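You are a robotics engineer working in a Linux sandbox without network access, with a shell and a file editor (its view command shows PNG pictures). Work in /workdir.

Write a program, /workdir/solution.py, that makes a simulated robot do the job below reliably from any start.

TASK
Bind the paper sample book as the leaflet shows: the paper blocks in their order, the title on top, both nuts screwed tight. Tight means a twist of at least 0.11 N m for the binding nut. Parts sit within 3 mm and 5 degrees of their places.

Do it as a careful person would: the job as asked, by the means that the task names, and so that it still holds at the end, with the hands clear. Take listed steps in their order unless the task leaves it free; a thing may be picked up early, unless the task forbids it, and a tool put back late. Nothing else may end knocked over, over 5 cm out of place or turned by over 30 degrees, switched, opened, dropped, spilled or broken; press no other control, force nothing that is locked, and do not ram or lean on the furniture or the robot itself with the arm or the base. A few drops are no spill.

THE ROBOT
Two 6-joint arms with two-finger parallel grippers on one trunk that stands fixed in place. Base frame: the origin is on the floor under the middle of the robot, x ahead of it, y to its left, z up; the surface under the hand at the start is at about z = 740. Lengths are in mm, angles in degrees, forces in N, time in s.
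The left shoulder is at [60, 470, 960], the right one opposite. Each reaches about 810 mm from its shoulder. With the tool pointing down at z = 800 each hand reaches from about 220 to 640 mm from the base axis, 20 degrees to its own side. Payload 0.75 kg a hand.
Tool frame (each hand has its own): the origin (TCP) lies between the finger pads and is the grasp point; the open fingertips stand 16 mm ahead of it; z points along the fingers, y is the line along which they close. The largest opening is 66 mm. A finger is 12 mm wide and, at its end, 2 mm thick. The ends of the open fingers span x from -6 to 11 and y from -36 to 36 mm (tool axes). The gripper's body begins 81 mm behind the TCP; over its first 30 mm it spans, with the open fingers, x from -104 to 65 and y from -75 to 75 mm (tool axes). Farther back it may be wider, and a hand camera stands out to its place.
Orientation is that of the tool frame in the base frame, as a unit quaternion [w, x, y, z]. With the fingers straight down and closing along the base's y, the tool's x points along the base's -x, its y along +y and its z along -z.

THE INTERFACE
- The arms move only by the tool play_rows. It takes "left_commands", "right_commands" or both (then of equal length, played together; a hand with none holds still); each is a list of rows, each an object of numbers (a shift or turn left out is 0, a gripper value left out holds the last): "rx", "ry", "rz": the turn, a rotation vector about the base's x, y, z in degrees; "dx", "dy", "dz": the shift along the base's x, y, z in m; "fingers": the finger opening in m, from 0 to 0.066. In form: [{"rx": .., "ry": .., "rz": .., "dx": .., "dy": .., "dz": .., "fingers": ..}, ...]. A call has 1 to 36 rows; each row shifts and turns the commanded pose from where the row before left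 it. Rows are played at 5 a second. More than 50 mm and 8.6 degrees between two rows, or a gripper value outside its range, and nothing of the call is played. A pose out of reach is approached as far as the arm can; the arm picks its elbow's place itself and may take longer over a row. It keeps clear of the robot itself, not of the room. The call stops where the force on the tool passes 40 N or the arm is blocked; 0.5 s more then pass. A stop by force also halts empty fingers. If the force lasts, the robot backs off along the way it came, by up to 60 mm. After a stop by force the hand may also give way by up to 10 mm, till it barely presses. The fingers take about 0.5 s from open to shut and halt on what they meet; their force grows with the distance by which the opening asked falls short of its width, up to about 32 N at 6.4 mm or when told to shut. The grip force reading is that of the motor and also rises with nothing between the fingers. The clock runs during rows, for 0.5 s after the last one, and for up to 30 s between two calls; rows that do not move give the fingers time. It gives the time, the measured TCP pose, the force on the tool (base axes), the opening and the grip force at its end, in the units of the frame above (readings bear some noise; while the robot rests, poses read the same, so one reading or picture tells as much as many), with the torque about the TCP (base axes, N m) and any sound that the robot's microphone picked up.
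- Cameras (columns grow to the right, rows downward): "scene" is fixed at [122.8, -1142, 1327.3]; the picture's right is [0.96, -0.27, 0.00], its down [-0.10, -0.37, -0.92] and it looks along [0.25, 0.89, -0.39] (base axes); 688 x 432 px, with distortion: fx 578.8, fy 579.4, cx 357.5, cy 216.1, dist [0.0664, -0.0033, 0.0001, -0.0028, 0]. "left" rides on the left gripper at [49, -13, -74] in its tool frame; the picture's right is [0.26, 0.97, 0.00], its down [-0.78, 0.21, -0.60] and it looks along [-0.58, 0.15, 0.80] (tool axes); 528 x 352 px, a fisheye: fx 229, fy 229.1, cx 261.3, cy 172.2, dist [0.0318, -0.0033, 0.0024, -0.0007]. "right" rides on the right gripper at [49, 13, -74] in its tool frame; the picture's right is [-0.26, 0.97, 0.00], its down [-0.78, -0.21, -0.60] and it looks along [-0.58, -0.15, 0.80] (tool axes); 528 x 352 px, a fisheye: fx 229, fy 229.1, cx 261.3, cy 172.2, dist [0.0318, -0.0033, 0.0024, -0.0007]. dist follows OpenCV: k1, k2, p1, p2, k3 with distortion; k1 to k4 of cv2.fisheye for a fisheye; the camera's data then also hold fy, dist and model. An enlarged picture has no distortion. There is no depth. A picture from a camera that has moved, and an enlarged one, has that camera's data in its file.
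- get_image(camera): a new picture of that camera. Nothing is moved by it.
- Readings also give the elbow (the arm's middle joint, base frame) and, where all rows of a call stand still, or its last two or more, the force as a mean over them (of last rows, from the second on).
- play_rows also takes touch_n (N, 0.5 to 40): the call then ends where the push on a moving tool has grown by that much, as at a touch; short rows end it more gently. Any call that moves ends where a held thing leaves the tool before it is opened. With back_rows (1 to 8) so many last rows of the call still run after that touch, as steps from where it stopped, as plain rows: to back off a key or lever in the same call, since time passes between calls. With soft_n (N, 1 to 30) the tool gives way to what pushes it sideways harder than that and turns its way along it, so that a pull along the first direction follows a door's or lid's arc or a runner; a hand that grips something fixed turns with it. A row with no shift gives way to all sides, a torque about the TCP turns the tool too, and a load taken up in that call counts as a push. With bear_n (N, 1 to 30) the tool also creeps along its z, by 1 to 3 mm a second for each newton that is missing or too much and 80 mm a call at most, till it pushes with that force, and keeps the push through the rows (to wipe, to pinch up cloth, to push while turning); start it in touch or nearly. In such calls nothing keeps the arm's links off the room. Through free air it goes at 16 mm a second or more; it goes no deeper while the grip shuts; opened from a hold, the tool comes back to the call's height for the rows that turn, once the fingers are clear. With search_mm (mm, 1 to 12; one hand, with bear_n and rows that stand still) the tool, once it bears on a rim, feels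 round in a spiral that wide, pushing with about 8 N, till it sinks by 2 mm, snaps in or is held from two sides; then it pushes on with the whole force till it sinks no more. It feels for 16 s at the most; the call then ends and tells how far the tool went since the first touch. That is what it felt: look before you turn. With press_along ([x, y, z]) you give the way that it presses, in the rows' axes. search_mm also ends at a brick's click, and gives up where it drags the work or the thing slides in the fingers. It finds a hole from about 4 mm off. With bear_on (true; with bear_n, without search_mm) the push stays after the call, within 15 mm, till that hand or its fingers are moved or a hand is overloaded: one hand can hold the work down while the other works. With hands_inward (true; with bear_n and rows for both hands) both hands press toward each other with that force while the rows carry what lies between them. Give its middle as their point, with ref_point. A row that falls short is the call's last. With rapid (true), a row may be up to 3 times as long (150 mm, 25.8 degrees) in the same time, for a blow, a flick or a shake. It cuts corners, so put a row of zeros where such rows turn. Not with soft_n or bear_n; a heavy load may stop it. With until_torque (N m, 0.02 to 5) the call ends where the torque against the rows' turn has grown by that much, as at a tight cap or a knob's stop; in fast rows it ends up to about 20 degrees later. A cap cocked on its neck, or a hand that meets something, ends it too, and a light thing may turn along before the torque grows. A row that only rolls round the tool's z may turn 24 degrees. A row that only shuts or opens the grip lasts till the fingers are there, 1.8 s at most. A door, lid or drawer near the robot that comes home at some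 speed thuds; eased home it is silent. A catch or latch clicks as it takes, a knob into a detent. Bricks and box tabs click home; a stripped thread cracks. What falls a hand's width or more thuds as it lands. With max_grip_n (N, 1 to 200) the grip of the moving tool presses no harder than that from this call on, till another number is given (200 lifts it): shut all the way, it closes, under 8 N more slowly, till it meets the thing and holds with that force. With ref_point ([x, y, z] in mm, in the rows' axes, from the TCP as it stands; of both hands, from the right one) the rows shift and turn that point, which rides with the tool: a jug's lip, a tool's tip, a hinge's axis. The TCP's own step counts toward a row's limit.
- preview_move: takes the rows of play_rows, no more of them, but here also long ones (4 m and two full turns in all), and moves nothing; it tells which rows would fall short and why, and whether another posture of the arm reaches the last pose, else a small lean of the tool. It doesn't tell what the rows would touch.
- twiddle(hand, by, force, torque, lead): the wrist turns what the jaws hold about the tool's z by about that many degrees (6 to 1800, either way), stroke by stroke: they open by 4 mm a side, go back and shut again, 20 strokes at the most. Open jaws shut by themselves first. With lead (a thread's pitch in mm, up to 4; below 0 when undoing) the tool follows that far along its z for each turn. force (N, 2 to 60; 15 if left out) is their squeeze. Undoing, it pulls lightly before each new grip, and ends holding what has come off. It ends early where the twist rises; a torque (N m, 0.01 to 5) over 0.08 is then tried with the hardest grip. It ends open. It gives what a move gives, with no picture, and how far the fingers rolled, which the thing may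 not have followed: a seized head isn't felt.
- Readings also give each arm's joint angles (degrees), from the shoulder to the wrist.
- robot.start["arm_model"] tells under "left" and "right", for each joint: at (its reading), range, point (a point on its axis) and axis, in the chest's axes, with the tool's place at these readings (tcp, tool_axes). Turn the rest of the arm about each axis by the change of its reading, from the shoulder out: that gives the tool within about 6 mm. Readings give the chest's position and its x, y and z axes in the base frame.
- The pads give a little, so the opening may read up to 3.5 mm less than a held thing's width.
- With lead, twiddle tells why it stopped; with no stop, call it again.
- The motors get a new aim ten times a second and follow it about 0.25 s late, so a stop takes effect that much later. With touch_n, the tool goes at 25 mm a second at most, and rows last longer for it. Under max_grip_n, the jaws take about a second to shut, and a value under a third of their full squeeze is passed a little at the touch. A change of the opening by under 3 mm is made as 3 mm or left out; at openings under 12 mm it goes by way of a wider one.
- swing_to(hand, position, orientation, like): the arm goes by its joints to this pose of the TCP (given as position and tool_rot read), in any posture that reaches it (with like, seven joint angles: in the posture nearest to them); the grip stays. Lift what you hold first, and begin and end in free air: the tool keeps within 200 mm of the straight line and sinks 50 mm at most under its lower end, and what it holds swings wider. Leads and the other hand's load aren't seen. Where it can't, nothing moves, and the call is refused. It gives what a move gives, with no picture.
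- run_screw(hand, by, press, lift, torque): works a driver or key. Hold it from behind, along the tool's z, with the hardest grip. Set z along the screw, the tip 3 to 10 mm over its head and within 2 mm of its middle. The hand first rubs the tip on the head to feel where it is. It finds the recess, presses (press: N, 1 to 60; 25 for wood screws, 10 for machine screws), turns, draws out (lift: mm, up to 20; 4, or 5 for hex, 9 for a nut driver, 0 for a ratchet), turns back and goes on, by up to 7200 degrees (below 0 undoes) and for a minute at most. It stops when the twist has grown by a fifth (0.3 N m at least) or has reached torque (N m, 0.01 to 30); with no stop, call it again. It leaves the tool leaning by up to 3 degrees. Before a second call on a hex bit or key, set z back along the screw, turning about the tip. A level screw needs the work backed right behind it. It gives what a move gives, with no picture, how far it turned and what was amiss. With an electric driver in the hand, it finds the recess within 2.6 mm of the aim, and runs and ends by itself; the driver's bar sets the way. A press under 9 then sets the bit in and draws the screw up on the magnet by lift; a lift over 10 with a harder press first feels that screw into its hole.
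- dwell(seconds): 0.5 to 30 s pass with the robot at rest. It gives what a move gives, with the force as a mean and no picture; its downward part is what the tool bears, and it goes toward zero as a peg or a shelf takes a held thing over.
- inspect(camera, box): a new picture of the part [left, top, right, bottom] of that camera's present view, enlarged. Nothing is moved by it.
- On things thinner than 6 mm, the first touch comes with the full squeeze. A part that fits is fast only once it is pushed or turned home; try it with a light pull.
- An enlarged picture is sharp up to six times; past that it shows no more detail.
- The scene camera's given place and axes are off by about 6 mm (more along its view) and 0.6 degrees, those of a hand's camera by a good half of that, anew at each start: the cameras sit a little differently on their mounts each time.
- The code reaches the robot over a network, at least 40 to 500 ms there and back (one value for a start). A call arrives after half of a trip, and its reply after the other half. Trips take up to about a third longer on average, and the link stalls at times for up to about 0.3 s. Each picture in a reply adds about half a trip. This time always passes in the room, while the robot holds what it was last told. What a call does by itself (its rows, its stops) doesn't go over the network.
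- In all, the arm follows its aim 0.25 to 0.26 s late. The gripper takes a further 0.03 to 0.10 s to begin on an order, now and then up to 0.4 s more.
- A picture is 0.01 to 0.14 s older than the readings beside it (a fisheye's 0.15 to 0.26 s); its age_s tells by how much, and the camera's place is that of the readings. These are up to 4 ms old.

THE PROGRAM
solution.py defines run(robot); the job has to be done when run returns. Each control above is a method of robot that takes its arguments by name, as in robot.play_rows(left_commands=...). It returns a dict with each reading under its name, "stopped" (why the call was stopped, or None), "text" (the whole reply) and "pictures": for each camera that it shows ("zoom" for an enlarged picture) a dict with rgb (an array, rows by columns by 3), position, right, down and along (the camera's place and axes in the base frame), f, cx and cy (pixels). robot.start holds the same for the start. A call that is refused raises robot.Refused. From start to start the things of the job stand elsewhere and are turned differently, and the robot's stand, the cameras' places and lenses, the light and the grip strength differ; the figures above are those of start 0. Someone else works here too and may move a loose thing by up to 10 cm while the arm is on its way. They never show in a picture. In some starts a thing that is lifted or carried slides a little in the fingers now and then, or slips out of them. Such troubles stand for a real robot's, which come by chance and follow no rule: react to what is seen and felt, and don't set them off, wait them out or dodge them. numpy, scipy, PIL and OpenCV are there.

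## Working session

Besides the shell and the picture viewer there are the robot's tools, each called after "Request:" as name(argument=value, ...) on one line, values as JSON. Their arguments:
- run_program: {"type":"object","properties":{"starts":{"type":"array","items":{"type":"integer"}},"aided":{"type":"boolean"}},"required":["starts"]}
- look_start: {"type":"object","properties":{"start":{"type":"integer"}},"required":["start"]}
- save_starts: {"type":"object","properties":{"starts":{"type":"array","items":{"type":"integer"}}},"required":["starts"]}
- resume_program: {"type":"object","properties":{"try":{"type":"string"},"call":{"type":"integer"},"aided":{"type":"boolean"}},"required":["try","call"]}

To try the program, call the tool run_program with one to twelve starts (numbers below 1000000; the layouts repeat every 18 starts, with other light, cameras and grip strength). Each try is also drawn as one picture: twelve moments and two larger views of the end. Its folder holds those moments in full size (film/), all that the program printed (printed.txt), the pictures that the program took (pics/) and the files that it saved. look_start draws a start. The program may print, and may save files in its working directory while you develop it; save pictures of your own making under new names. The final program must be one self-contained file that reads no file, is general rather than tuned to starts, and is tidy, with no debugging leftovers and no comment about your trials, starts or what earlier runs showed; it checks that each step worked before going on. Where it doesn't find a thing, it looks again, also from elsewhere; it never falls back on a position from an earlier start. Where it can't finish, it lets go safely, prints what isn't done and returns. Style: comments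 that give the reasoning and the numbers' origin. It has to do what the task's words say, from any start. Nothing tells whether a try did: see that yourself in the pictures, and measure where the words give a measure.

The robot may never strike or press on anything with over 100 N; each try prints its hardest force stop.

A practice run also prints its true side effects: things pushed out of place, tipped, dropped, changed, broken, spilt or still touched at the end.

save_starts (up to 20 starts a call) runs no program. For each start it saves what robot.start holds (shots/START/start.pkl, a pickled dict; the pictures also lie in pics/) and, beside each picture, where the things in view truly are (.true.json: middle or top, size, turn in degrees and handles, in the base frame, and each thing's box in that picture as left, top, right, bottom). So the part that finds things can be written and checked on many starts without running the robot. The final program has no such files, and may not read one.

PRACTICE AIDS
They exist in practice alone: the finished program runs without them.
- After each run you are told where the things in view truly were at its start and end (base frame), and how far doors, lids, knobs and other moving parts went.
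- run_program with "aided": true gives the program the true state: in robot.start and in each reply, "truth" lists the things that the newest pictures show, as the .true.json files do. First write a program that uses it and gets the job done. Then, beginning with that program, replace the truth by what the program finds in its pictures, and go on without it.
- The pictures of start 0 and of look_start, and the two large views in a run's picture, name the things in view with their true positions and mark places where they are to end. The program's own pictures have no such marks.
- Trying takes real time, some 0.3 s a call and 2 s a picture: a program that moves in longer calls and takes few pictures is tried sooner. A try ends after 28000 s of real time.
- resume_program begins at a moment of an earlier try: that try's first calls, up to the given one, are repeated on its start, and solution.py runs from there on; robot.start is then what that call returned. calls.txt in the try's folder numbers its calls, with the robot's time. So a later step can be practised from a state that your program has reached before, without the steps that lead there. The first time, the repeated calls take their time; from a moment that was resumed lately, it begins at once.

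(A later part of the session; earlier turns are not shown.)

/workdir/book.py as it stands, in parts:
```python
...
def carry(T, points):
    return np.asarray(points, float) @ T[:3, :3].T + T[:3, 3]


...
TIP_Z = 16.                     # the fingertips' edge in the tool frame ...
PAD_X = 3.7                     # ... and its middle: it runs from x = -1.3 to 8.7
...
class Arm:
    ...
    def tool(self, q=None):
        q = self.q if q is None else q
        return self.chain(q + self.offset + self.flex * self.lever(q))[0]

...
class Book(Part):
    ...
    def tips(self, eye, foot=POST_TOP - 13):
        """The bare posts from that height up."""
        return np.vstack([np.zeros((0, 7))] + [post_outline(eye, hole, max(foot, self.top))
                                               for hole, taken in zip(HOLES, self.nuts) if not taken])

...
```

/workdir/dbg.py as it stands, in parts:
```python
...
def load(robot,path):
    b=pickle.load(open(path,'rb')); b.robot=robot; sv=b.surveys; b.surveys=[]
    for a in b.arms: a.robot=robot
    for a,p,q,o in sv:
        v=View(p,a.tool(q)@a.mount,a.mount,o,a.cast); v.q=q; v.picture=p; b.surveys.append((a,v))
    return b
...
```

```bash
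cd /workdir && cat src/f_bind.py
```

```text
# ---------------------------------------------------------------- the layers

BOOK_YAW = -90.     # as the layers lie, holes away from the robot
NEAREST_SITE = 300.  # at x = 260 the hand that holds the book would meet the robot's trunk
BESIDE = 92.         # middle to middle, a part this far from the book leaves room for an open finger
ASLANT = 12.         # a part that leans more than this is laid flat before it is threaded
EASY_STRETCH = 545.  # beyond this the arm is so straight that its height wavers by millimetres


def pinch(lean=0.):
    """The tool's pose about the middle of the fingertips' edge, its wrist leaned toward -x."""
    return turn(y=-lean) @ DOWN @ shift(-PAD_X, 0, -TIP_Z)


def above(T, height):
    """The tool's pose that much farther up, with the fingers staying in their planes."""
    up = np.array([0, 0, 1]) - T[2, 1] * T[:3, 1]
    return shift(*height * up / np.linalg.norm(up)) @ T


def inward(arm):
    """The turn from a part's frame, as it lies on the book, to one whose x points away from this arm."""
    return turn(z=90 - 90 * arm.sign)


def both_tips(fit):
    return fit.share > .85 and min(fit.matched[fit.outline[:, 0] * side > 0].sum() for side in (-1, 1)) >= 8


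class Binder(Bench):
    """Threads the layers onto the posts."""

    def choose_site(self):
        """The free place on the table that both arms reach best. It lies between the loose parts,
        for there the table is sure to go on."""
        corners = np.vstack([carry(part.pose, part.corners())[:, :2] for part in self.layers])
        self.survey(self.busy, corners[:, 0].min() - 10, corners[:, 1].mean() / 2)
        cells = np.stack(np.meshgrid(np.arange(150., 700, 5), np.arange(-300., 300, 5), TABLE), -1)[:, :, 0]
        bare = [COLOUR[name] for name in ('table', 'shaded table', 'white', 'room')]
        free = np.any([np.isin(view.sample(view.colours, view.pixels(cells), cv2.INTER_NEAREST), bare)
                       for arm, view in self.surveys], 0)
        free |= (abs(carry(inv(self.book.pose), cells)[..., :2]) < self.book.half + 25).all(2)
        free = ndimage.binary_closing(free, np.ones((2, 2)))
        hull = cv2.convexHull(corners.astype(np.float32))
        room = ndimage.binary_erosion(free, np.ones((33, 19)))      # the book, and some 18 mm all round
        places = [p for p in cells[room] if p[0] >= NEAREST_SITE and cv2.pointPolygonTest(hull, p[:2].tolist(), False) > 0]
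        if not places:
            raise Trouble('there is no room for the book between the boards')
        best = min(places, key=lambda p: max(np.linalg.norm(p - arm.shoulder) for arm in self.arms))
        self.site = lying(*best, BOOK_YAW)

    def locate(self, thing, arm):
        """Measures the thing from where the hand is; if it has gone, looks for it and returns False."""
        before, level = thing.pose, 1 if thing is self.book else 12
        if not self.sight(arm, thing, level):
            self.find(thing, len(self.surveys), level)
            return False
        return (abs(difference(thing.pose, before)) < (20, 20, 8, 5, 5, 10)).all()

    def plan_carry(self, site):
        """A grip on a post, and the way along which it brings the book nearest to the site."""
        book, start = self.book, self.book.pose
        lift = 0 if book.layers else 30         # with paper on it, it is too heavy for one post, and slides
        holes = [hole for hole, taken in zip(HOLES, book.nuts) if not taken]
        swing = wrap(yaw_of(site) - yaw_of(start))
        for share, lean in product((1, .5, 0), (0, 12, 24, 36)):
            count = int(abs(share * swing) // 30) + 2
            way = [lying(*start[:2, 3] + t * (site - start)[:2, 3], start[2, 3] + lift, yaw_of(start) + t * share * swing)
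                   for t in np.linspace(0, 1, count)]
            plans = []
            for arm, hole, yaw in product(self.arms, holes, range(0, 360, 30)):
                grip = shift(*hole, max(POST_TOP - 24, book.top + 2 + lean / 12)) @ turn(z=yaw) @ pinch(lean)
                stretch = max(arm.stretch(T @ grip) for T in way)
                poses = [T @ grip for T in (start, shift(z=65) @ start, *way)]
                if stretch < REACH - 15 and arm.can_reach(*poses):
                    joints = [arm.joints_for(T) for T in poses]
                    if abs(np.diff(joints, axis=0)).max() < 90:
                        plans.append((stretch + abs(np.array(joints)[:, 5]).max() / 2, arm, grip, way))
            if plans:
                return min(plans, key=lambda plan: plan[0])[1:]
        raise Trouble('the back cover is out of reach')

    def place_book(self, site, tolerance):
        """Brings the back cover to the site (in x, y and yaw), for neither arm reaches far past the middle."""
        book = self.book
        for _ in range(10):
            if (abs(difference(site, book.pose)[[0, 1, 5]]) < tolerance).all() or all(book.nuts):
                return
            arm = self.plan_carry(site)[0]
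            self.hover(arm)
            if not self.locate(book, arm):
                continue
            planned, grip, way = self.plan_carry(site)
            if planned is not arm:
                continue
            self.go(arm, shift(z=45) @ book.pose @ grip)
            arm.fingers(36)
            arm.move(shift(z=20) @ book.pose @ grip, 10)
            arm.move(book.pose @ grip, 10)
            with suppress(Slipped):
                if arm.close_on(book, 2 * POST_RADIUS):
                    for T in way:
                        arm.move(T @ inv(arm.held), 20)
                    book.pose = lying(*way[-1][:2, 3], book.pose[2, 3], yaw_of(way[-1]))
                    if not book.layers:
                        self.set_down(arm, book.pose)
            self.withdraw(arm, 36, 50)
            self.hover(arm)
            self.locate(book, arm)
        raise Trouble('the back cover cannot be brought within reach of both arms')

    @staticmethod
    def set_down(arm, place, beyond=3):
        """Lowers the load onto its place; the command goes a little farther, to be sure it rests."""
        arm.move(shift(z=10) @ place @ inv(arm.held), 8)
        arm.move(shift(z=-beyond) @ place @ inv(arm.held), 5)
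        arm.load.pose = place

    def withdraw(self, arm, opening, height):
        arm.let_go(opening)
        self.lift(arm, height, 15)
        if opening < OPEN:
            arm.fingers(OPEN)

    def clears(self, T):
        """Whether the open hand at this pose keeps off the posts, and its body off what lies on the boards."""
        posts = carry(inv(T) @ self.book.pose, [(*hole, z) for hole, z in product(HOLES, np.linspace(self.book.top, POST_TOP, 8))])
        posts[:, 1] = abs(posts[:, 1]) - OPEN / 2
        planes = ConvexHull(FINGER_HULL).equations
        return ((posts @ planes[:, :3].T + planes[:, 3]).max(1).min() > POST_RADIUS + 2
                and carry(T, BODY)[:, 2].min() > RISER + 12)

    def plan_grip(self, part, aside=0):
        """The arm, and its pose in the part's frame: across the part's width, the camera toward the other arm.

        To spare reach the hand leans toward its own side. For a far part it also rolls and turns
        toward the robot; rolled by over 6 degrees, one finger would miss a cover while the other
        stood on the board. If a fall has left the part leaning sideways, the hand stays up to 20
        degrees more upright than it, as far as the pads' friction allows.
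        """
        slope, aslant = np.degrees(np.arcsin(part.pose[2, 1])), tilt_of(part.pose) > ASLANT
        ease = np.clip(np.clip(slope, -15, 15) - slope, -20, 20)
        sink = max(.5, 6.5 - part.thickness) + part.half[1] * abs(np.sin(np.radians(ease)))      # below its underside
        over_posts = shift(z=POST_TOP) @ self.book.pose
        choices = [(lean, 0, 0, 0) for lean in (*range(0, 26, 5), -5, -10, -15)]
        choices += [(25, 15, 0, 0), (25, 30, 3, 0), (25, 45, 4, 2), (28, 45, 5, 4), (30, 48, 6, 7), (32, 48, 7, 10)]
        choices += [(lean, 0, 0, 180) for lean in (0, -10, -20) if aslant]      # spares the last joint
        arms = sorted(self.arms, key=lambda arm: np.linalg.norm(arm.shoulder - part.pose[:3, 3]))
        for arm, dodge, (lean, along, roll, skew) in product(arms, (0, 15, -15, 30, -30), choices):
            along += aside + dodge
            grip = (turn(x=ease) @ shift(z=roll / 3 - sink) @ turn(x=roll) @ inward(arm) @ shift(x=-along)
                    @ turn(z=skew * arm.sign) @ pinch(lean))
            T = part.pose @ grip
            if (abs(along) < part.half[0] - 8 and arm.stretch(T) < REACH - 8 and self.clears(T) and arm.can_reach(T, above(T, 45))
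                    and (aslant or arm.can_reach(over_posts @ grip)
                         and (arm.stretch(over_posts @ grip) < EASY_STRETCH or lean >= 25))):
                return arm, grip
        raise Trouble(f'the {part.name} is out of reach')

    @staticmethod
    def take(arm, part, grip):
        """Goes down round the part from just above it and shuts the fingers. Tells whether they hold it."""
        for height in (28, 14, 0):
            if arm.move(above(part.pose @ grip, height), 8):
                return False
        print('  pick miss', difference(part.pose @ grip, arm.tool()), 'grip', to_vector(grip @ inv(pinch()))[:3], 'tilt %.0f %.0f' % (tilt_of(part.pose), tilt_of(arm.tool())))
        tips = carry(inv(part.pose) @ arm.tool(), [[(x, y, TIP_Z) for x in (PAD_X - 5, PAD_X + 5)] for y in (-OPEN / 2, OPEN / 2)])
        # A finger that stands on something would only push the part about.
        if tips[..., 2].min(1).max() < part.top and arm.close_on(part, 2 * part.half[1]):
            arm.held[1, 3] = inv(grip)[1, 3]        # the fingers have pushed it to their middle
            return True

    def make_room(self, part):
        """Slides the book away from a part that has fallen so close beside it that no finger fits between."""
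        x, y, z = carry(inv(self.book.pose), part.pose[:3, 3])
        if abs(x) < 85 and 50 < abs(y) < BESIDE - 14 and z < self.book.top - 6:
            self.place_book(self.book.pose @ shift(y=y - np.sign(y) * BESIDE), (10, 15, 10))

    def pick(self, part):
        for aside in (0, 0, 0, 12, -12, 24, -24):      # a rib or a neighbour may be in a finger's way
            self.make_room(part)
            arm, grip = self.plan_grip(part, aside)
            self.go(arm, above(part.pose @ grip, 45))
            if not self.locate(part, arm) or not arm.can_reach(part.pose @ grip) or not self.clears(part.pose @ grip):
                continue
            if self.take(arm, part, grip):
                return arm, grip
            self.withdraw(arm, OPEN, 45)
        raise Trouble(f'the {part.name} cannot be picked up')

    def put_aside(self, arm):
        """Lays the part on the table beyond the book, where both arms reach it and it hides nothing."""
        place = self.book.pose @ shift(y=BESIDE)
        T = self.leaned(arm, place @ inv(arm.held), place[:3, 3])
        ends = np.vstack([carry(arm.held, arm.load.corners()), [(PAD_X, y, TIP_Z) for y in (-OPEN / 2, OPEN / 2)]])
        T = shift(z=TABLE - carry(T, ends)[:, 2].min()) @ T
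        self.go(arm, self.raised(arm, T, 25), TRAVEL + 15)
        self.set_down(arm, T @ arm.held)

    @staticmethod
    def measure_load(arm, view):
        """Finds how the part lies in the fingers now. Tells whether it could."""
        part, expected = arm.load, arm.tool() @ arm.held
        for slides in ([(0, 0, 0)], product((0, -10, 10), (0, -7, 7), (0, -12, 12))):
            fit = max((Fit(view, expected @ shift(x, 0, z) @ turn(y=pitch), part.outline, (6, 3, 4, 5, 8, 3), 4)
                       for x, z, pitch in slides), key=lambda fit: fit.matched.sum())
            if fit.share > .8:
                print('  held change', to_vector(inv(expected) @ fit.pose), 'share %.2f' % fit.share)
                arm.held = inv(arm.tool()) @ fit.pose
                view.hide(fit.pose, part.corners() * 1.03)
                return True
        print('  load not made out', fit.share)

    def viewpoint(self, arm, tried):
        """A new place for the load, in the book's frame, at which it and the fingers hide the tips least."""
        view, load = arm.preview(), arm.tool() @ arm.held
        view.hide(load, arm.load.corners() * 1.03)
        room = np.minimum(cv2.distanceTransform(view.clear, cv2.DIST_L2, 3), 4)     # in pixels; 4 are about 2 mm

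        def rating(place):
            T = load @ shift(*-place)       # the book as it would then lie before the camera
            points = self.book.tips(carry(inv(T), view.eye), POST_TOP - 7)[:, :3]
            free = view.sample(room, view.pixels(carry(T, points))[None])[0]
            # The nearer it is to where it is going, the less the arm's errors change on the way.
            return min(free[points[:, 0] * side > 0].mean() for side in (-1, 1)) - np.linalg.norm(place[:2]) / 50
        places = np.array(list(product(range(-48, 49, 4), range(-34, -13, 2), [POST_TOP + 13])))
        return max((p for p in places if all(np.linalg.norm(p - done) > 5 for done in tried)
                    and arm.stretch(self.book.pose @ shift(*p) @ inv(arm.held)) < REACH + 15), key=rating, default=places[0])

    def aim_at_posts(self, arm):
        """Holds the part beside the posts' tips, so that one picture shows both. Tells whether it did."""
        book, part, tried = self.book, arm.load, []
        for _ in range(4):
            tried.append(self.viewpoint(arm, tried))
            print('  viewpoint', tried[-1][:2])
            self.go(arm, self.leaned(arm, book.pose @ shift(*tried[-1]) @ inv(arm.held), most=10), TABLE + POST_TOP + 12)
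            view = arm.look(np.vstack([carry(arm.tool() @ arm.held, part.corners() * 1.1), carry(book.pose, book.corners())]),
                            at_load=True)
            if not self.measure_load(arm, view):
                continue
            for x, y in product((0, -7, 7), repeat=2):      # a try that failed may have pushed the book
                rough = Fit(view, book.pose @ shift(x, y), book.outline, (5, 5, 2, .5, .5, 4), 4)
                fit = Fit(view, rough.pose, book.tips, (2, 2, 2, .3, .3, 2), 1.5)
                if both_tips(fit):
                    print('  tips', to_vector(inv(book.pose) @ fit.pose), 'share %.2f %.2f vis %.2f' % (rough.share, fit.share, fit.visible.mean()))
                    book.pose = fit.pose
                    return True
            print('  no tips')

    def slide_down(self, arm):
        """Lowers the part along the posts. Returns how far below their tips it has got."""
        depth = arm.lower(self.book.pose @ shift(z=POST_TOP), arm.held, .6, POST_TOP - self.book.top - .5)
        print('  lower %.1f short' % (POST_TOP - self.book.top - depth), ' '.join('%.0f/%.1f' % t[:2] + 'S' * int(t[3]) for t in arm.trace), 'push %.1f' % arm.trace[-1][2])
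        return depth

    def thread(self, arm):
        """Threads the part in the hand onto the posts and down to the stack. Tells whether it has."""
        self.lift(arm, 20)
        for _ in range(8):
            if not self.aim_at_posts(arm):
                break
            arm.move(self.book.pose @ shift(z=POST_TOP + 7) @ inv(arm.held), 10)
            if self.slide_down(arm) > 5:       # more than the fingers and the arm give when it rests on the tips
                arm.load.pose = arm.tool() @ arm.held
                return True
            self.lift(arm, 14)

    def view_book(self, arm, distance=195):
        """Brings the camera over the book, whose length then runs down the picture."""
        self.go(arm, self.overlook(arm, carry(self.book.pose, (0, 0, self.book.top)), distance,
                                   yaw_of(self.book.pose @ inward(arm)), slant=.3))

    def check_book(self, arm):
        """Each arm has its own small errors, so it measures the book for itself."""
        for distance in (195, 195, 220, 180, 245, 205):
            if self.book.seen_by is not arm:
                self.view_book(arm, distance)
                if not self.locate(self.book, arm):
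                    self.book.seen_by = None
                self.place_book(self.site, (35, 40, 20))
        if self.book.seen_by is not arm:
            raise Trouble('the book cannot be measured')

    def gap_below(self, arm, part):
        """How far above the stack the part is, if both posts go through it; else None."""
        book = self.book
        if not part.was_near(book.pose[:2, 3], 60):
            return None
        self.view_book(arm)
        view = arm.look(carry(book.pose, book.corners() * (1.25, 1.5, 1)))
        part.on_book = True
        for part.floor in (TABLE + book.top, TABLE + (book.top + POST_TOP) / 2):
            layer = next(filter(None, (part.measure(view, blob, 12) for blob in part.spot(view)[:2])), None)
            if layer:
                break
        part.on_book, part.floor = False, RISER
        if not layer:
            return None
        part.pose = layer.pose
        T = part.pose @ turn(z=180 * (abs(wrap(yaw_of(part.pose) - yaw_of(book.pose))) > 90))
        x, y, z = carry(T, (*HOLES.mean(0), 0))
        foot = min(POST_TOP - 5, z - book.pose[2, 3] + part.thickness)
        posts = Fit(view, lying(x, y, book.pose[2, 3], yaw_of(T)) @ shift(*-HOLES.mean(0)),
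                    lambda eye: book.tips(eye, foot), (1, 1, 3, .3, .3, 1), 2)
        if both_tips(posts):
            book.pose, book.seen_by = posts.pose, arm
        holes = carry(inv(book.pose) @ T, np.c_[HOLES, (0, 0)])
        print('  gaps', holes[:, 2] - book.top, 'off', (holes[:, :2] - HOLES).ravel(), 'shares %.2f %.2f' % (layer.share, posts.share), to_vector(posts.pose), 'tilt %.1f' % tilt_of(T))
        if abs(holes[:, :2] - HOLES).max() < 7 and holes[:, 2].max() < POST_TOP - 2:
            part.pose = T
            return holes[:, 2].max() - book.top

    def add_layer(self, part):
        book = self.book
        self.check_book(self.plan_grip(part)[0])
        for _ in range(12):
            arm, grip = self.pick(part)
            lost = False
            with suppress(Slipped):
                lost = tilt_of(part.pose) > ASLANT or not self.thread(arm)
                if lost:
                    self.put_aside(arm)
            for _ in range(5):
                self.withdraw(arm, OPEN, max(20, TRAVEL - arm.tool()[2, 3] + TIP_Z))
                gap = self.gap_below(arm, part)
                if gap is None:
                    break
                if gap < 3.5:       # seated ones read within 2 mm, jammed ones over 5
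                    return book.add(part)
                self.go(arm, above(part.pose @ grip, 45))
                with suppress(Slipped):
                    if self.take(arm, part, grip):
                        self.slide_down(arm)
            else:
                break
            if lost:
                book.seen_by = None
                self.check_book(arm)
            self.find(part, len(self.surveys), 12)
        raise Trouble(f'the {part.name} is not down on the stack')
```

```bash
cd /workdir && cat src/g_nuts.py src/h_run.py; cat dbg.py; cat nl.sh; cat d46.py
```

```text
# ---------------------------------------------------------------- the nuts

# A nut in the tool frame: by the axis that the hand rolls about (the pads begin just behind it),
# its underside a little ahead of the fingertips.
NUT_HELD = shift(1.3, 0, TIP_Z - 3.7) @ DOWN
NUT_WIDTH, NUT_OPENING = 20., 34.
MOST_LEAN = 30          # beyond this the gripper's body comes down to the height of the boards
LOW_TRAVEL = TABLE + POST_TOP + 12
STROKE = (45., 165.)    # the last joint's angles between which the hand keeps clear of the other one
TIGHT = .11             # N m
SNUG = .045             # twice the twist of a nut that runs free


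def post_of(arm):
    return int(arm.sign > 0)


class Fastener(Binder):
    """Screws the nuts on. Each arm does the post on its own side while the other holds the book."""

    def choose_shelves(self):
        """For each arm a clear place to put a nut down: on its board, between the two nearest parts."""
        self.shelves = {}
        for arm in self.arms:
            places = sorted((part.pose[:2, 3] for part in self.layers), key=lambda p: np.linalg.norm(p - arm.shoulder[:2]))
            self.shelves[arm] = (*np.mean(places[:2], 0), BOARD)

    def find_nut(self, nut, since=0):
        known = len(self.surveys)

        def recognise(view):
            places = [blob.centre for blob in nut.spot(view)]
            if len(self.surveys) > known and view is self.surveys[-1][1]:       # the hand is there now
                for place in places:
                    nut.pose = shift(*place, BOARD + nut.top)
                    if self.sight(self.busy, nut):
                        return nut.pose, []
            return None, places
        nut.on_book, nut.floor = False, BOARD
        nut.pose = self.search(nut, recognise, since)

    def nut_on_book(self, arm, nut):
        """Looks for the nut on top of the book. Returns its place in the book's frame, or None."""
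        book = self.book
        self.view_book(arm)
        view = arm.look(carry(book.pose, book.corners() * (1.15, 1.3, 1)))
        nut.on_book, nut.floor = True, book.pose[2, 3] + book.top
        for fit in filter(None, (nut.measure(view, blob) for blob in nut.spot(view))):
            place = carry(inv(book.pose), fit.pose[:3, 3])
            done = [np.linalg.norm(place[:2] - hole) < 12 for hole in HOLES[book.nuts]]
            print('  on book', place, '%.2f' % fit.share)
            if place[2] > book.top - 5 and not any(done):
                nut.pose = fit.pose
                return place

    @staticmethod
    def nut_grips(arm, nut):
        """The poses at which this arm can take the nut across its rim, as nearly along its bore as may be."""
        flat, grips = tilt_of(nut.pose) < 1, []
        facing = np.degrees(np.arctan2(nut.pose[1, 2], nut.pose[0, 2]))
        for yaw, lean in product(facing + np.arange(0, 360, 30), range(-MOST_LEAN, MOST_LEAN + 1, 5)):
            grip = lying(*nut.pose[:3, 3], yaw) @ turn(y=-lean) @ inv(NUT_HELD)
            if lean or not flat:    # in the middle of the pads, their lower corner off the ground
                grip = shift(z=flat * 4 * np.sin(np.radians(abs(lean)))) @ grip @ shift(x=NUT_HELD[0, 3] - PAD_X)
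            if arm.stretch(grip) < REACH - 8 and arm.can_reach(grip, grip @ shift(z=-40)):
                crosswise = abs(grip[:3, 1] @ nut.pose[:3, 2])      # such a grip has to twist it straight
                grips.append((tilt_of(inv(nut.pose) @ grip) + 200 * crosswise, grip))
        least = min((askew for askew, grip in grips), default=0)
        return sorted((grip for askew, grip in grips if askew < least + 3), key=lambda grip: abs(arm.joints_for(grip)[5]))

    def pick_nut(self, arm, nut, attempt):
        """Each attempt comes at it with the hand turned another way. Tells whether it holds the nut."""
        grips, before = self.nut_grips(arm, nut), nut.pose
        grip = grips[3 * attempt % len(grips)]
        self.go(arm, self.leaned(arm, grip @ shift(z=-40 - 12 * (attempt % 3))))
        arm.fingers(NUT_OPENING + 4)
        if not self.sight(arm, nut) or tilt_of(inv(before) @ nut.pose) > 15 or not self.nut_grips(arm, nut):
            return False
        print('  nut', nut.pose[:3, 3], nut.pose[:3, 2], 'moved', nut.pose[:3, 3] - before[:3, 3])
        grip = min(self.nut_grips(arm, nut), key=lambda other: abs(difference(other, grip)[3:]).sum())
        for height in (24, 12, 0):
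            arm.move(grip @ shift(z=-height), 8)
        print('  nut miss', difference(grip, arm.tool()), 'lean %.0f' % tilt_of(grip))
        if arm.tool()[2, 3] - grip[2, 3] < 4.5 and arm.close_on(nut, NUT_WIDTH):
            self.lift(arm, 15)
            return True
        self.withdraw(arm, NUT_OPENING + 4, 30)

    def lay_flat(self, arm, place):
        """Puts the nut down there, as nearly flat as the hand can; the rest of the way it tips by itself."""
        held, plans = arm.held, []
        for yaw, lean in product(range(0, 360, 30), range(-MOST_LEAN - 5, MOST_LEAN + 1, 5)):
            T = lying(*place, yaw) @ turn(y=-lean) @ DOWN @ shift(*-held[:3, 3])
            tilt = np.radians(tilt_of(T @ held))
            T = shift(z=5 * np.cos(tilt) + 9.5 * np.sin(tilt)) @ T      # its lowest edge is on the ground
            if arm.stretch(T) < REACH - 15 and arm.can_reach(T, self.leaned(arm, shift(z=30) @ T)):
                plans.append((np.degrees(tilt) + abs(lean) / 10 + abs(arm.joints_for(T) - arm.q)[5] / 50, T))
        if not plans:
            raise Trouble('there is no place to put the nut down')
        T = min(plans, key=lambda plan: plan[0])[1]
        print('  lay tilt %.0f lean %.0f' % (tilt_of(T @ held), tilt_of(T)))
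        self.go(arm, self.raised(arm, T, 30), LOW_TRAVEL)
        self.set_down(arm, T @ held, 1)
        self.withdraw(arm, NUT_OPENING + 4, 30)

    def aim_nut(self, arm):
        """Holds the nut beside its post, so that one picture shows both. Tells whether it did."""
        book, nut, hole = self.book, arm.load, HOLES[post_of(arm)]
        for back in (18, 24):
            tip = book.pose @ shift(*hole, POST_TOP) @ inward(arm)
            self.go(arm, lying(*tip[:3, 3], yaw_of(tip)) @ shift(-back, 0, 12) @ inv(NUT_HELD), LOW_TRAVEL - 6)
            around = carry(tip, [(x, y, -10) for x, y in product((-25, 25), repeat=2)])
            view = arm.look(np.vstack([carry(arm.tool() @ arm.held, nut.corners()), around]), at_load=True)
            fit = max((Fit(view, arm.tool() @ shift(x, 0, z) @ arm.held, nut.outline, (3, 3, 3, 8, 8, .1), 2.5)
                       for x, z in product((0, -3, 3), (0, 4))), key=lambda fit: fit.share + fit.clarity)
            print('  held', carry(inv(arm.tool()), fit.pose[:3, 3]), 'tilt %.1f share %.2f %.2f' % (tilt_of(inv(arm.tool()) @ fit.pose), fit.share, fit.clarity))
            if fit.share < .8:
                continue
            arm.held = inv(arm.tool()) @ fit.pose
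            view.hide(fit.pose, nut.corners())
            for x, y in product((0, -7, 7), repeat=2):
                rough = Fit(view, book.pose @ shift(x, y), book.outline, (5, 5, 2, .5, .5, 4), 4)
                post = Fit(view, rough.pose @ shift(*hole), lambda eye: post_outline(eye, (0, 0), book.top),
                           (1, 1, .3, .2, .2, .1), 1.2)
                if rough.share > .75 and post.share > .8 and post.visible.mean() > .7:
                    print('  rough', to_vector(inv(book.pose) @ rough.pose), '%.2f' % rough.share, 'post', to_vector(inv(rough.pose @ shift(*hole)) @ post.pose)[:3], '%.2f' % post.share)
                    book.pose = post.pose @ shift(*-hole)
                    return True
            print('  no post')

    def set_nut_on(self, arm):
        """Slips the nut over its post's tip and lets go. Tells whether it has."""
        for _ in range(6):
            if not self.aim_nut(arm) or tilt_of(inv(arm.held)) > 15:
                return False
            mouth = arm.held @ shift(z=-arm.load.top)
            gate = lying(*carry(self.book.pose, (*HOLES[post_of(arm)], POST_TOP)), yaw_of(arm.tool() @ mouth))
            arm.move(shift(z=7) @ gate @ inv(mouth), 10)
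            depth = arm.lower(gate, mouth, .5, 7)
            print('  nut depth %.1f' % depth, ' '.join('%.0f/%.1f' % t[:2] for t in arm.trace), 'push %.1f' % arm.trace[-1][2])
            if depth > 2.8:     # it slides on by 4.6 mm before the thread begins
                arm.relax()
                self.withdraw(arm, NUT_OPENING, 30)
                return True
            self.lift(arm, 14)

    def bring_nut(self, arm, nut):
        """Gets the nut onto this arm's post. One that it cannot take upright is first laid flat near by."""
        book, post = self.book, post_of(arm)
        for attempt in range(12):
            self.check_book(arm)
            taker = arm if self.nut_grips(arm, nut) else arm.other
            if not self.nut_grips(taker, nut):
                raise Trouble('a nut is out of reach')
            near_book = False
            try:
                if not self.pick_nut(taker, nut, attempt):
                    near_book = nut.on_book
                elif taker is not arm:      # both arms reach the table just beyond the book
                    self.lay_flat(taker, (*carry(book.pose, (0, 75, 0))[:2], TABLE))
                elif tilt_of(arm.held) > 3:
                    self.lay_flat(arm, self.shelves[arm])
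                elif self.set_nut_on(arm):
                    near_book = True
                else:
                    self.lay_flat(arm, self.shelves[arm])
                    book.seen_by = None
            except Slipped as slip:
                print(' ', slip)
                near_book = True
            place = self.nut_on_book(arm, nut) if near_book else None
            if place is None:
                self.find_nut(nut, len(self.surveys))
            elif np.linalg.norm(place[:2] - HOLES[post]) < 7 and tilt_of(nut.pose) < 1:
                book.nuts[post] = True
                return
        raise Trouble('a nut cannot be set on its post')

    def hold_book(self, arm):
        """Grips the book across its width at this arm's end, the hand leaned out of the other's way.
        Unheld, it would turn with the nut from about 0.06 N m on."""
        book = self.book
        for _ in range(4):
            book.seen_by = None
            self.check_book(arm)
            grip = book.pose @ shift(z=book.top - 11) @ inward(arm) @ shift(x=-46) @ pinch(42)
            self.go(arm, shift(z=45) @ grip)
            for height in (28, 17, 0):
                arm.move(shift(z=height) @ grip, 8)
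            print('  hold', difference(grip, arm.tool())[:3])
            if arm.tool()[2, 3] - grip[2, 3] < 5:
                arm.fingers(0)
                if abs(arm.opening - 2 * book.half[1]) < 5:
                    return
            self.withdraw(arm, OPEN, 45)
        raise Trouble('the book cannot be held')

    def reach_round(self, arm, nut, start):
        """Sees to it that the open fingers stand round the nut, their tips just off the cover."""
        for attempt in range(8):
            if not self.sight(arm, nut, 0) and not self.sight(arm, nut, 0, 45):
                raise Trouble('the nut is not to be seen on its post')
            seat = np.r_[nut.pose[:2, 3], min(nut.pose[2, 3], nut.floor + nut.top)]
            miss = carry(inv(arm.tool() @ NUT_HELD), seat)
            print('  round', nut.pose[:3, 3] - (0, 0, nut.floor + nut.top), 'miss', miss)
            if arm.anchored and (abs(miss) < np.array([2.5, 3, 2.2]) + attempt / 4).all():
                return
            goal = lying(*seat, yaw_of(arm.tool(np.r_[arm.q[:5], start]))) @ inv(NUT_HELD)
            if not arm.anchored:
                self.lift(arm, 40, 15)
                arm.anchor()
            arm.move(shift(z=max(14, arm.tool()[2, 3] - goal[2, 3] - 8)) @ goal, 10)
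            arm.move(shift(z=9) @ goal, 10)
            arm.lower(shift(z=4) @ goal, np.eye(4), .8, 3)
            arm.relax()
        raise Trouble('the fingers cannot be set round the nut')

    @staticmethod
    def stroke(arm, start, end, gently):
        """One turn of the wrist and back; a gentle one goes in four parts, and ends early at a tight
        nut. Returns the twist that it met last, or None if it lost the nut."""
        def twist():
            return arm.reply[arm.side + '_wrist_torque'][2]
        way, opening = np.sign(end - start), 0
        for mark in np.linspace(start, end, 5)[1 if gently else 4:]:
            stopped, twists, opening = arm.roll(mark - 12 * way, opening), [twist()], None
            if gently or twists[0] > SNUG - .01:        # a reading scatters by 0.018 N m, so five are taken
                for angle in mark - way * np.array([9, 6, 3, 0]):
                    stopped = stopped or arm.roll(angle)
                    twists.append(twist())
            print(' %.3f/%d' % (np.mean(twists), len(twists)), end='')
            if stopped or np.mean(twists) >= TIGHT:
                break
        holds = abs(arm.opening - NUT_WIDTH) < 3
        print(' g%.0f,' % arm.reply[arm.side + '_gripper_force'] if gently else ',', end='')
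        arm.fingers(NUT_OPENING) if stopped else arm.roll(start, NUT_OPENING)
        return np.mean(twists) if holds and not stopped else None

    def tighten(self, arm, nut):
        """Screws the nut down. Only the last joint moves, so the nut keeps to its axis by itself.

        The twist grows to about 0.09 N m over the last half turn. Then the nut stops dead and the
        pads slide on it, at 0.12 to 0.19 N m by the strength of the grip. That rolls it out of
        them, so the last strokes are short, and the fingers are set anew for each.
        """
        start, end = STROKE[::-arm.sign]
        yaw = yaw_of(self.book.pose @ inward(arm))
        self.hold_book(arm.other)
        self.travel(arm, lying(*nut.pose[:3, 3], yaw) @ shift(z=28) @ inv(NUT_HELD))
        arm.roll(start, NUT_OPENING)
        twist, snug, proofs, hard = None, False, 0, 0
        for count in range(60):     # the thread takes some 22 strokes
            if twist is None or twist > SNUG or snug or count % 6 == 0:
                self.reach_round(arm, nut, start)
                seated = nut.pose[2, 3] < nut.floor + nut.top + 2.5
                snug = seated and (snug if twist is None else twist > SNUG)
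            twist = self.stroke(arm, start, end, snug)
            met = twist if seated and twist is not None else 0
            # Friction in the wrist can add 0.03 N m to a reading. So a twist just over the mark counts
            # as tight only when it has lasted for more strokes than that last half turn takes.
            proofs += 3 if met >= TIGHT + .03 else 1 if met >= TIGHT else 0
            hard += met > .085
            if met >= TIGHT and proofs >= 7 or hard > 16:
                break
        print('\n  proofs', proofs)
        for each in (arm, arm.other):
            self.withdraw(each, min(OPEN, each.opening + 10), 45)
            self.park(each)
        self.busy, self.book.seen_by = None, None
        if not proofs:      # the other nut can be done all the same
            self.undone.append(f'tightening the {arm.side} nut to {TIGHT} N m')

    def add_nut(self):
        nut = Nut()
        self.find_nut(nut)
        arm = min((arm for arm in self.arms if not self.book.nuts[post_of(arm)]),
                  key=lambda arm: np.linalg.norm(arm.shoulder - nut.pose[:3, 3]))
        self.check_book(arm)
        over_post = self.book.pose @ shift(*HOLES[post_of(arm)], POST_TOP + 12) @ inv(NUT_HELD)
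        if arm.stretch(over_post) > REACH - 10 or self.book.pose[0, 3] < NEAREST_SITE - 20:
            self.place_book(self.site, (6, 6, 6))
        self.bring_nut(arm, nut)
        self.tighten(arm, nut)


# ---------------------------------------------------------------- the job

class Job(Fastener):
    def prepare(self):
        for arm in self.arms:
            arm.anchor()
            self.park(arm)
        for part in self.layers + [self.book]:
            self.find(part)
        for arm in self.arms:
            self.calibrate(arm)
        self.reconcile()
        self.choose_site()
        self.choose_shelves()
        self.place_book(self.site, (15, 15, 10))

    def steps(self):
        return [('laying the back cover ready', self.prepare),
                *[(f'threading the {part.name}', partial(self.add_layer, part)) for part in self.layers],
                ('screwing on the first nut', self.add_nut), ('screwing on the second nut', self.add_nut)]

    def clear_hands(self):
        """Puts back what a hand still holds, lets go and takes both hands away."""
        for arm in sorted(self.arms, key=lambda arm: arm is not self.busy):
            with suppress(Trouble, self.robot.Refused):
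                if arm.load:
                    self.travel(arm, shift(z=25) @ arm.load.pose @ inv(arm.held))
                    self.set_down(arm, arm.load.pose)
            with suppress(Trouble, self.robot.Refused):
                if arm.opening < OPEN - 5 or arm.load:
                    self.withdraw(arm, min(OPEN, arm.opening + 12), 45)
            with suppress(Trouble, self.robot.Refused):
                self.park(arm)


def run(robot):
    job = Job(robot)
    steps = job.steps()
    try:
        while steps:
            steps[0][1]()
            steps.pop(0)
    except (Trouble, robot.Refused) as trouble:
        print(f'Stopped: {trouble}.')
    job.clear_hands()
    undone = job.undone + [name for name, step in steps]
    print(f'Not done: {", ".join(undone)}.' if undone else 'The book is bound, and both nuts are tight.')
import pickle,sys,importlib
sys.path.insert(0,'/workdir')
import book; importlib.reload(book)
from book import *
np.set_printoptions(precision=2,suppress=True,linewidth=200)
LOG=[]
_look=Arm.look
def look(self,*a,**k):
    v=_look(self,*a,**k)
    LOG.append(dict(side=self.side,q=v.q,pic=v.picture,opening=self.opening,camera=v.camera,mount=self.mount,cast=self.cast,tag=TAG[0],t=self.reply['t'])); return v
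TAG=['']
Arm.look=look
PLAY=[]
_play=Arm.play
def play(self,c,*a,**k):
    q0=self.q.copy(); r=_play(self,c,*a,**k)
    PLAY.append(dict(side=self.side,q0=q0,q=self.q.copy(),qc=c[-1].copy() if len(c) else None,n=len(c),tag=TAG[0],stopped=r,F=self.reply[self.side+'_wrist_force'],M=self.reply[self.side+'_wrist_torque'],t=self.reply['t'])); return r
Arm.play=play
def save(b,name):
    rs=(b.robot,b.surveys); b.robot=None; sv=[(a,v.picture if hasattr(v,'picture') else a.lens,v.q,66) for a,v in b.surveys]; b.surveys=sv
    for a in b.arms: a.robot=None
    ex={k:b.__dict__.pop(k) for k in('mount_fit','sightings') if k in b.__dict__}
    pickle.dump(b,open(name+'.pkl','wb'))
    b.robot,b.surveys=rs
    for a in b.arms: a.robot=b.robot
def load(robot,path):
    b=pickle.load(open(path,'rb')); b.robot=robot; sv=b.surveys; b.surveys=[]
    for a in b.arms: a.robot=robot
    for a,p,q,o in sv:
        v=View(p,a.tool(q)@a.mount,a.mount,o,a.cast); v.q=q; v.picture=p; b.surveys.append((a,v))
    return b
def dump(**k): pickle.dump(dict(log=LOG,play=PLAY,**k),open('log.pkl','wb'))
N=[0]
class Count:
    def __init__(s,r): s.r=r; s.start=r.start; s.Refused=r.Refused
    def __getattr__(s,k):
        f=getattr(s.r,k)
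        def g(*a,**kw):
            N[0]+=1; out=f(*a,**kw)
            if out.get('stopped'): print('   [stopped %d %s: %s]'%(N[0],k,out['stopped']))
            ex=[l for l in out['text'].split('\n') if k in('play_rows','dwell','swing_to') and 'joints allow' not in l and not l.startswith(('t:','left_','right_','chest','stopped'))]
            if ex: print('   [%d %s]'%(N[0],ex))
            return out
        return g
def calls(): return 'call %d'%N[0]
def verdict(robot):
    """compact truth check (aided runs only)"""
    r=robot.get_image(camera='scene'); T=r.get('truth')
    if not T: return 'unaided'
    B=[t for t in T if t['name']=='back cover']
    if not B: return 'no back cover'
    key='yaw'
    F=inv(lying(*B[0]['centre'][:2],740,B[0][key])); out=[]
    for t in T:
        if any(w in t['name'] for w in('block','front','nut')):
            p=carry(F,t['centre']); out.append('%s %.0f,%.0f,%.1f/%.0f'%(t['name'][:3],*p,wrap(t[key]-B[0][key])))
    return '; '.join(out)

_sight=Bench.sight
def sight(self,arm,part,*a,**k):
    f=_sight(self,arm,part,*a,**k)
    if not f: print('   (no sight of %s in pic %d)'%(part.name,len(LOG)-1))
    elif f.share<.88: print('   (weak sight of %s in pic %d: %.2f)'%(part.name,len(LOG)-1,f.share))
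    return f
Bench.sight=sight
#!/bin/bash
# compact nut log
for n in "${@:2}"; do echo "=== $n"; sed -n '/first nut/,$p' runs/$1_start$n/out.txt | sed -E 's/round \[ *[-0-9.]+ +[-0-9.]+ +([-0-9.]+) *\] miss/z\1/; s/(nut depth [-0-9.]+).*(push.*)/\1 \2/; s/ +/ /g; s/0\.([0-9]{3})\/[15]/\1/g; s/(\.[0-9])[0-9]([] ])/\1\2/g; /^ *(rough|File|\^|~)/d' | tr '\n' '|' | sed 's/| nut \[/\n nut [/g; s/|==/\n==/g; s/| hold/\n hold/g' | cut -c1-2000; echo; done
from dev import *
ims=[]
for spec in sys.argv[3:]:
    run,tag,*n=spec.split(':'); L=pickle.load(open('runs/'+run+'/log.pkl','rb'))['log']
    ks=[k for k,l in enumerate(L) if l['tag']==tag]
    if n: ks=ks[int(n[0]):int(n[1])]
    for k in ks:
        l=L[k]; im=draw(V(l),mask=True); cv2.putText(im,f"{run[-2:]}/{k} {l['side']} {l['tag']}",(5,20),0,.7,(0,0,255),2); ims.append(im)
sheet(ims,int(sys.argv[1]),int(sys.argv[2]))
```

```bash
cd /workdir && ls runs/050_start56 runs/050_start56/film | head -40; cat runs/050_start56/printed.txt | cut -c1-1500 | head -60; sed -n '320,345p' runs/050_start56/calls.txt | cut -c1-260; OMP_NUM_THREADS=1 timeout 200 python d46.py 3 500 050_start56:front:0:9
```

```text
runs/050_start56:
calls.txt
film
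film.png
log.pkl
out.txt
pics
printed.txt
s0.pkl
s1.pkl
s2.pkl
s3.pkl
s4.pkl
s5.pkl
solution.py

runs/050_start56/film:
00_0s.png
01_29s.png
02_67s.png
03_108s.png
04_143s.png
05_178s.png
06_222s.png
07_281s.png
08_349s.png
09_433s.png
10_534s.png
11_626s.png
FAIL threading the front cover: Trouble('the front cover is nowhere to be seen')
320 520.0 s play_rows
321 521.5 s play_rows
322 521.6 s inspect
323 528.0 s play_rows
324 534.4 s play_rows
325 534.5 s inspect
326 539.1 s play_rows
327 540.3 s play_rows
328 540.5 s inspect
329 542.1 s play_rows
330 543.6 s play_rows
331 545.0 s play_rows
332 546.5 s play_rows
333 548.0 s play_rows
334 549.6 s play_rows
335 550.7 s play_rows
336 550.9 s inspect
337 552.3 s play_rows
338 560.1 s play_rows
339 560.3 s get_image
340 562.9 s play_rows
341 563.0 s get_image
342 565.3 s play_rows
343 565.4 s get_image
344 568.9 s play_rows
345 569.0 s get_image
```

View /workdir/view/a.png

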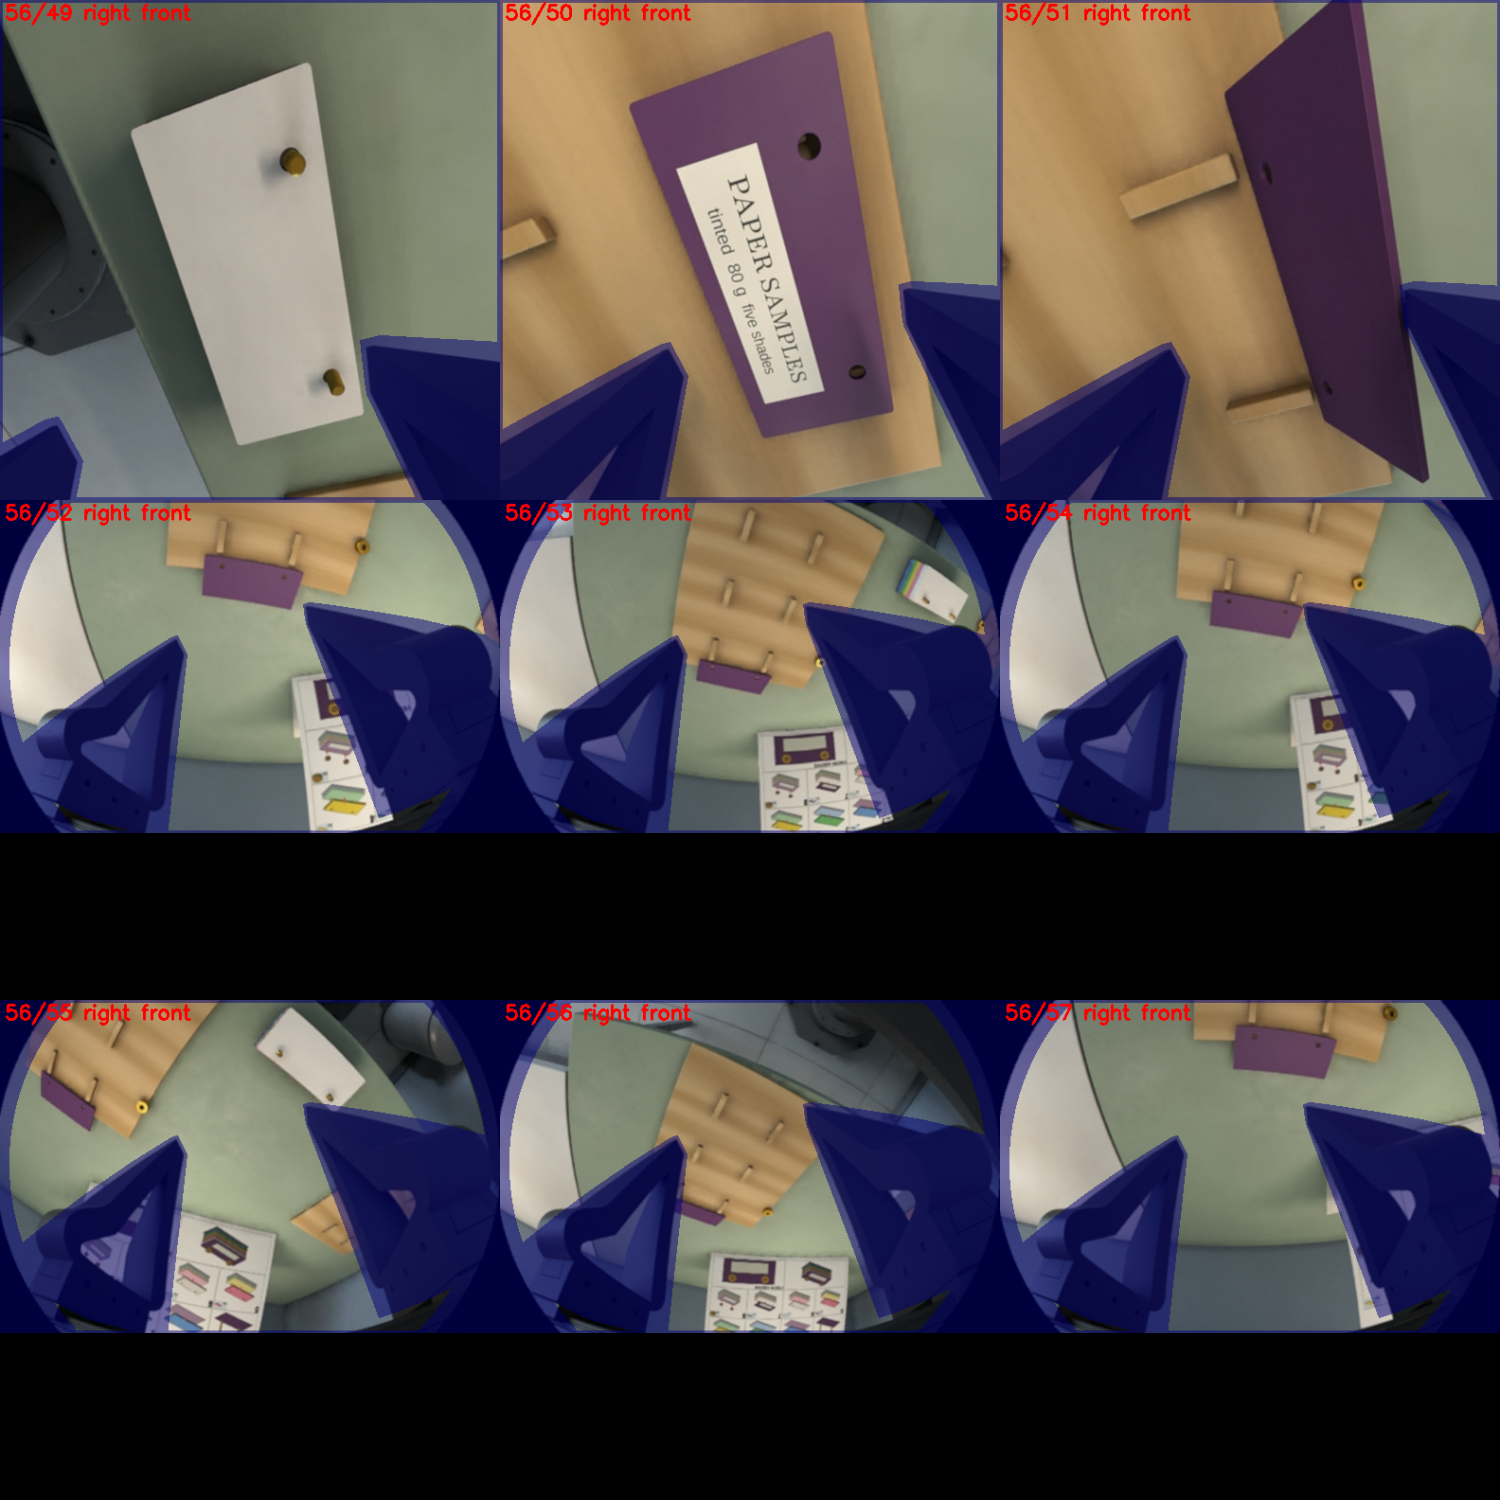

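```bash
cd /workdir && cat dev.py | head -60; cat > d60.py <<'E'
from dev import *
run,t0,t1=sys.argv[1],float(sys.argv[2]),float(sys.argv[3])
D=pickle.load(open('runs/'+run+'/log.pkl','rb')); b=pickle.load(open('runs/'+run+'/s0.pkl','rb'))
A={a.side:a for a in b.arms}
for p in D['play']:
    if t0<=p['t']<=t1:
        a=A[p['side']]; T=a.tool(p['q']); tips=carry(T,[(PAD_X,y,TIP_Z) for y in(-33,33)])
        print('%.1f %s n%d'%(p['t'],p['side'][0],p['n']),'tips',tips.ravel(),'F',np.array(p['F']),'M',np.array(p['M']),'lag',None if p['qc'] is None else p['q']-p['qc'],p['stopped'])
E
OMP_NUM_THREADS=1 timeout 100 python d60.py 050_start56 533 552
```

```text
import pickle,json,sys,time
sys.path.insert(0,'/workdir')
from plot import grid,plot
from book import *
np.set_printoptions(precision=2,suppress=True,linewidth=200)
class Fake:
    def __init__(s,st): s.start=st
def truth(s):
    d={}
    for c in ('left','right','scene'):
        e={}
        for t in json.load(open(f'/workdir/shots/{s%18}/pics/000_{c}.true.json'))['things']: e.setdefault(t['name'],[]).append(t)
        for k in e:
            if len(e[k])>len(d.get(k,[])): d[k]=e[k]
    return d
def view_of(a,l):
    v=View(l['pic'],a.tool(l['q'])@a.mount,a.mount,l['opening']); v.q=l['q']; return v
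def draw(v,pts=(),k=1,cols=((0,0,255),(0,255,0),(255,0,0)),mask=False):
    im=v.rgb[:,:,::-1].copy()
    if mask: im[v.clear==0]=im[v.clear==0]//2+np.uint8([60,0,0])
    im=cv2.resize(im,None,fx=k,fy=k,interpolation=cv2.INTER_CUBIC)
    for P,c in zip(pts,cols):
        if len(P):
            for u in v.pixels(P):
                if abs(u).max()<5000: cv2.circle(im,tuple(int(x) for x in (u+.5)*k),1,c,-1)
    return im
def drawfit(f,k=1):
    P=carry(f.pose,f.outline[:,:3]); return draw(f.view,[P[~f.matched&f.visible],P[f.matched],P[~f.visible]],k)
def sheet(ims,n,size=400):
    out=[]
    for i in ims:
        k=size/max(i.shape[:2]); i=cv2.resize(i,None,fx=k,fy=k,interpolation=cv2.INTER_AREA); out.append(np.pad(i,((0,size-i.shape[0]),(0,size-i.shape[1]),(0,0))))
    cv2.imwrite('/workdir/view/a.png',grid(out,n))
def V(l):
    v=View(l['pic'],l['camera'],l['mount'],l['opening'],l.get('cast',0.)); v.q=l['q']; return v
534.4 r n27 tips [308.22   8.05 887.55 374.14   4.76 887.23] F [-2.5 -4.7 -0.8] M [ 0.05 -0.06  0.04] lag [-0.13  0.41  0.86  0.03  0.02 -0.12] None
539.1 r n17 tips [ 548.89 -287.52  835.16  614.37 -295.82  834.86] F [-2.  -1.9  0.1] M [-0.03  0.1   0.06] lag [-0.04  0.35  0.99 -0.08  0.1   0.06] None
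540.3 r n2 tips [ 548.63 -285.52  796.55  614.13 -293.63  796.77] F [ 0.8 -0.3  0.1] M [-0.04  0.07  0.01] lag [-0.11  0.1   0.55 -0.05 -0.   -0.02] None
542.1 r n3 tips [ 549.85 -282.14  781.53  615.36 -290.18  781.6 ] F [-2.1  0.2  1.2] M [-0.04  0.1  -0.01] lag [ 0.15  0.05  1.06 -0.01 -0.19  0.2 ] None
543.6 r n3 tips [ 546.85 -283.34  765.07  612.37 -291.28  764.83] F [ 1.3 -0.3  1.2] M [0.02 0.07 0.03] lag [ 0.16 -0.18  1.17  0.14 -0.75  0.11] None
545.0 r n3 tips [ 546.18 -284.13  750.45  611.71 -291.93  749.44] F [-3.9 -1.4  1.6] M [-0.04  0.07  0.03] lag [ 0.12  0.23  1.   -0.01  0.01  0.05] None
546.5 r n0 tips [ 547.29 -284.93  750.01  612.79 -292.94  749.12] F [-4.7 -1.   0.1] M [ 0.08 -0.05  0.01] lag None None
548.0 r n0 tips [ 547.26 -284.39  750.11  612.75 -292.52  749.11] F [-2.5 -0.8  0.3] M [-0.03 -0.01  0.  ] lag None None
549.6 r n4 tips [ 548.19 -284.24  795.63  613.64 -292.71  794.76] F [ 4.7  1.2 -1.4] M [-0.05  0.1   0.02] lag [ 0.03  2.15  0.72 -0.01 -0.07  0.26] None
550.7 r n1 tips [ 548.89 -283.93  796.82  614.36 -292.25  796.39] F [ 3.2  1.  -1.2] M [ 0.02 -0.1  -0.03] lag [ 0.04  2.22  0.11 -0.26 -0.06  0.54] None
```

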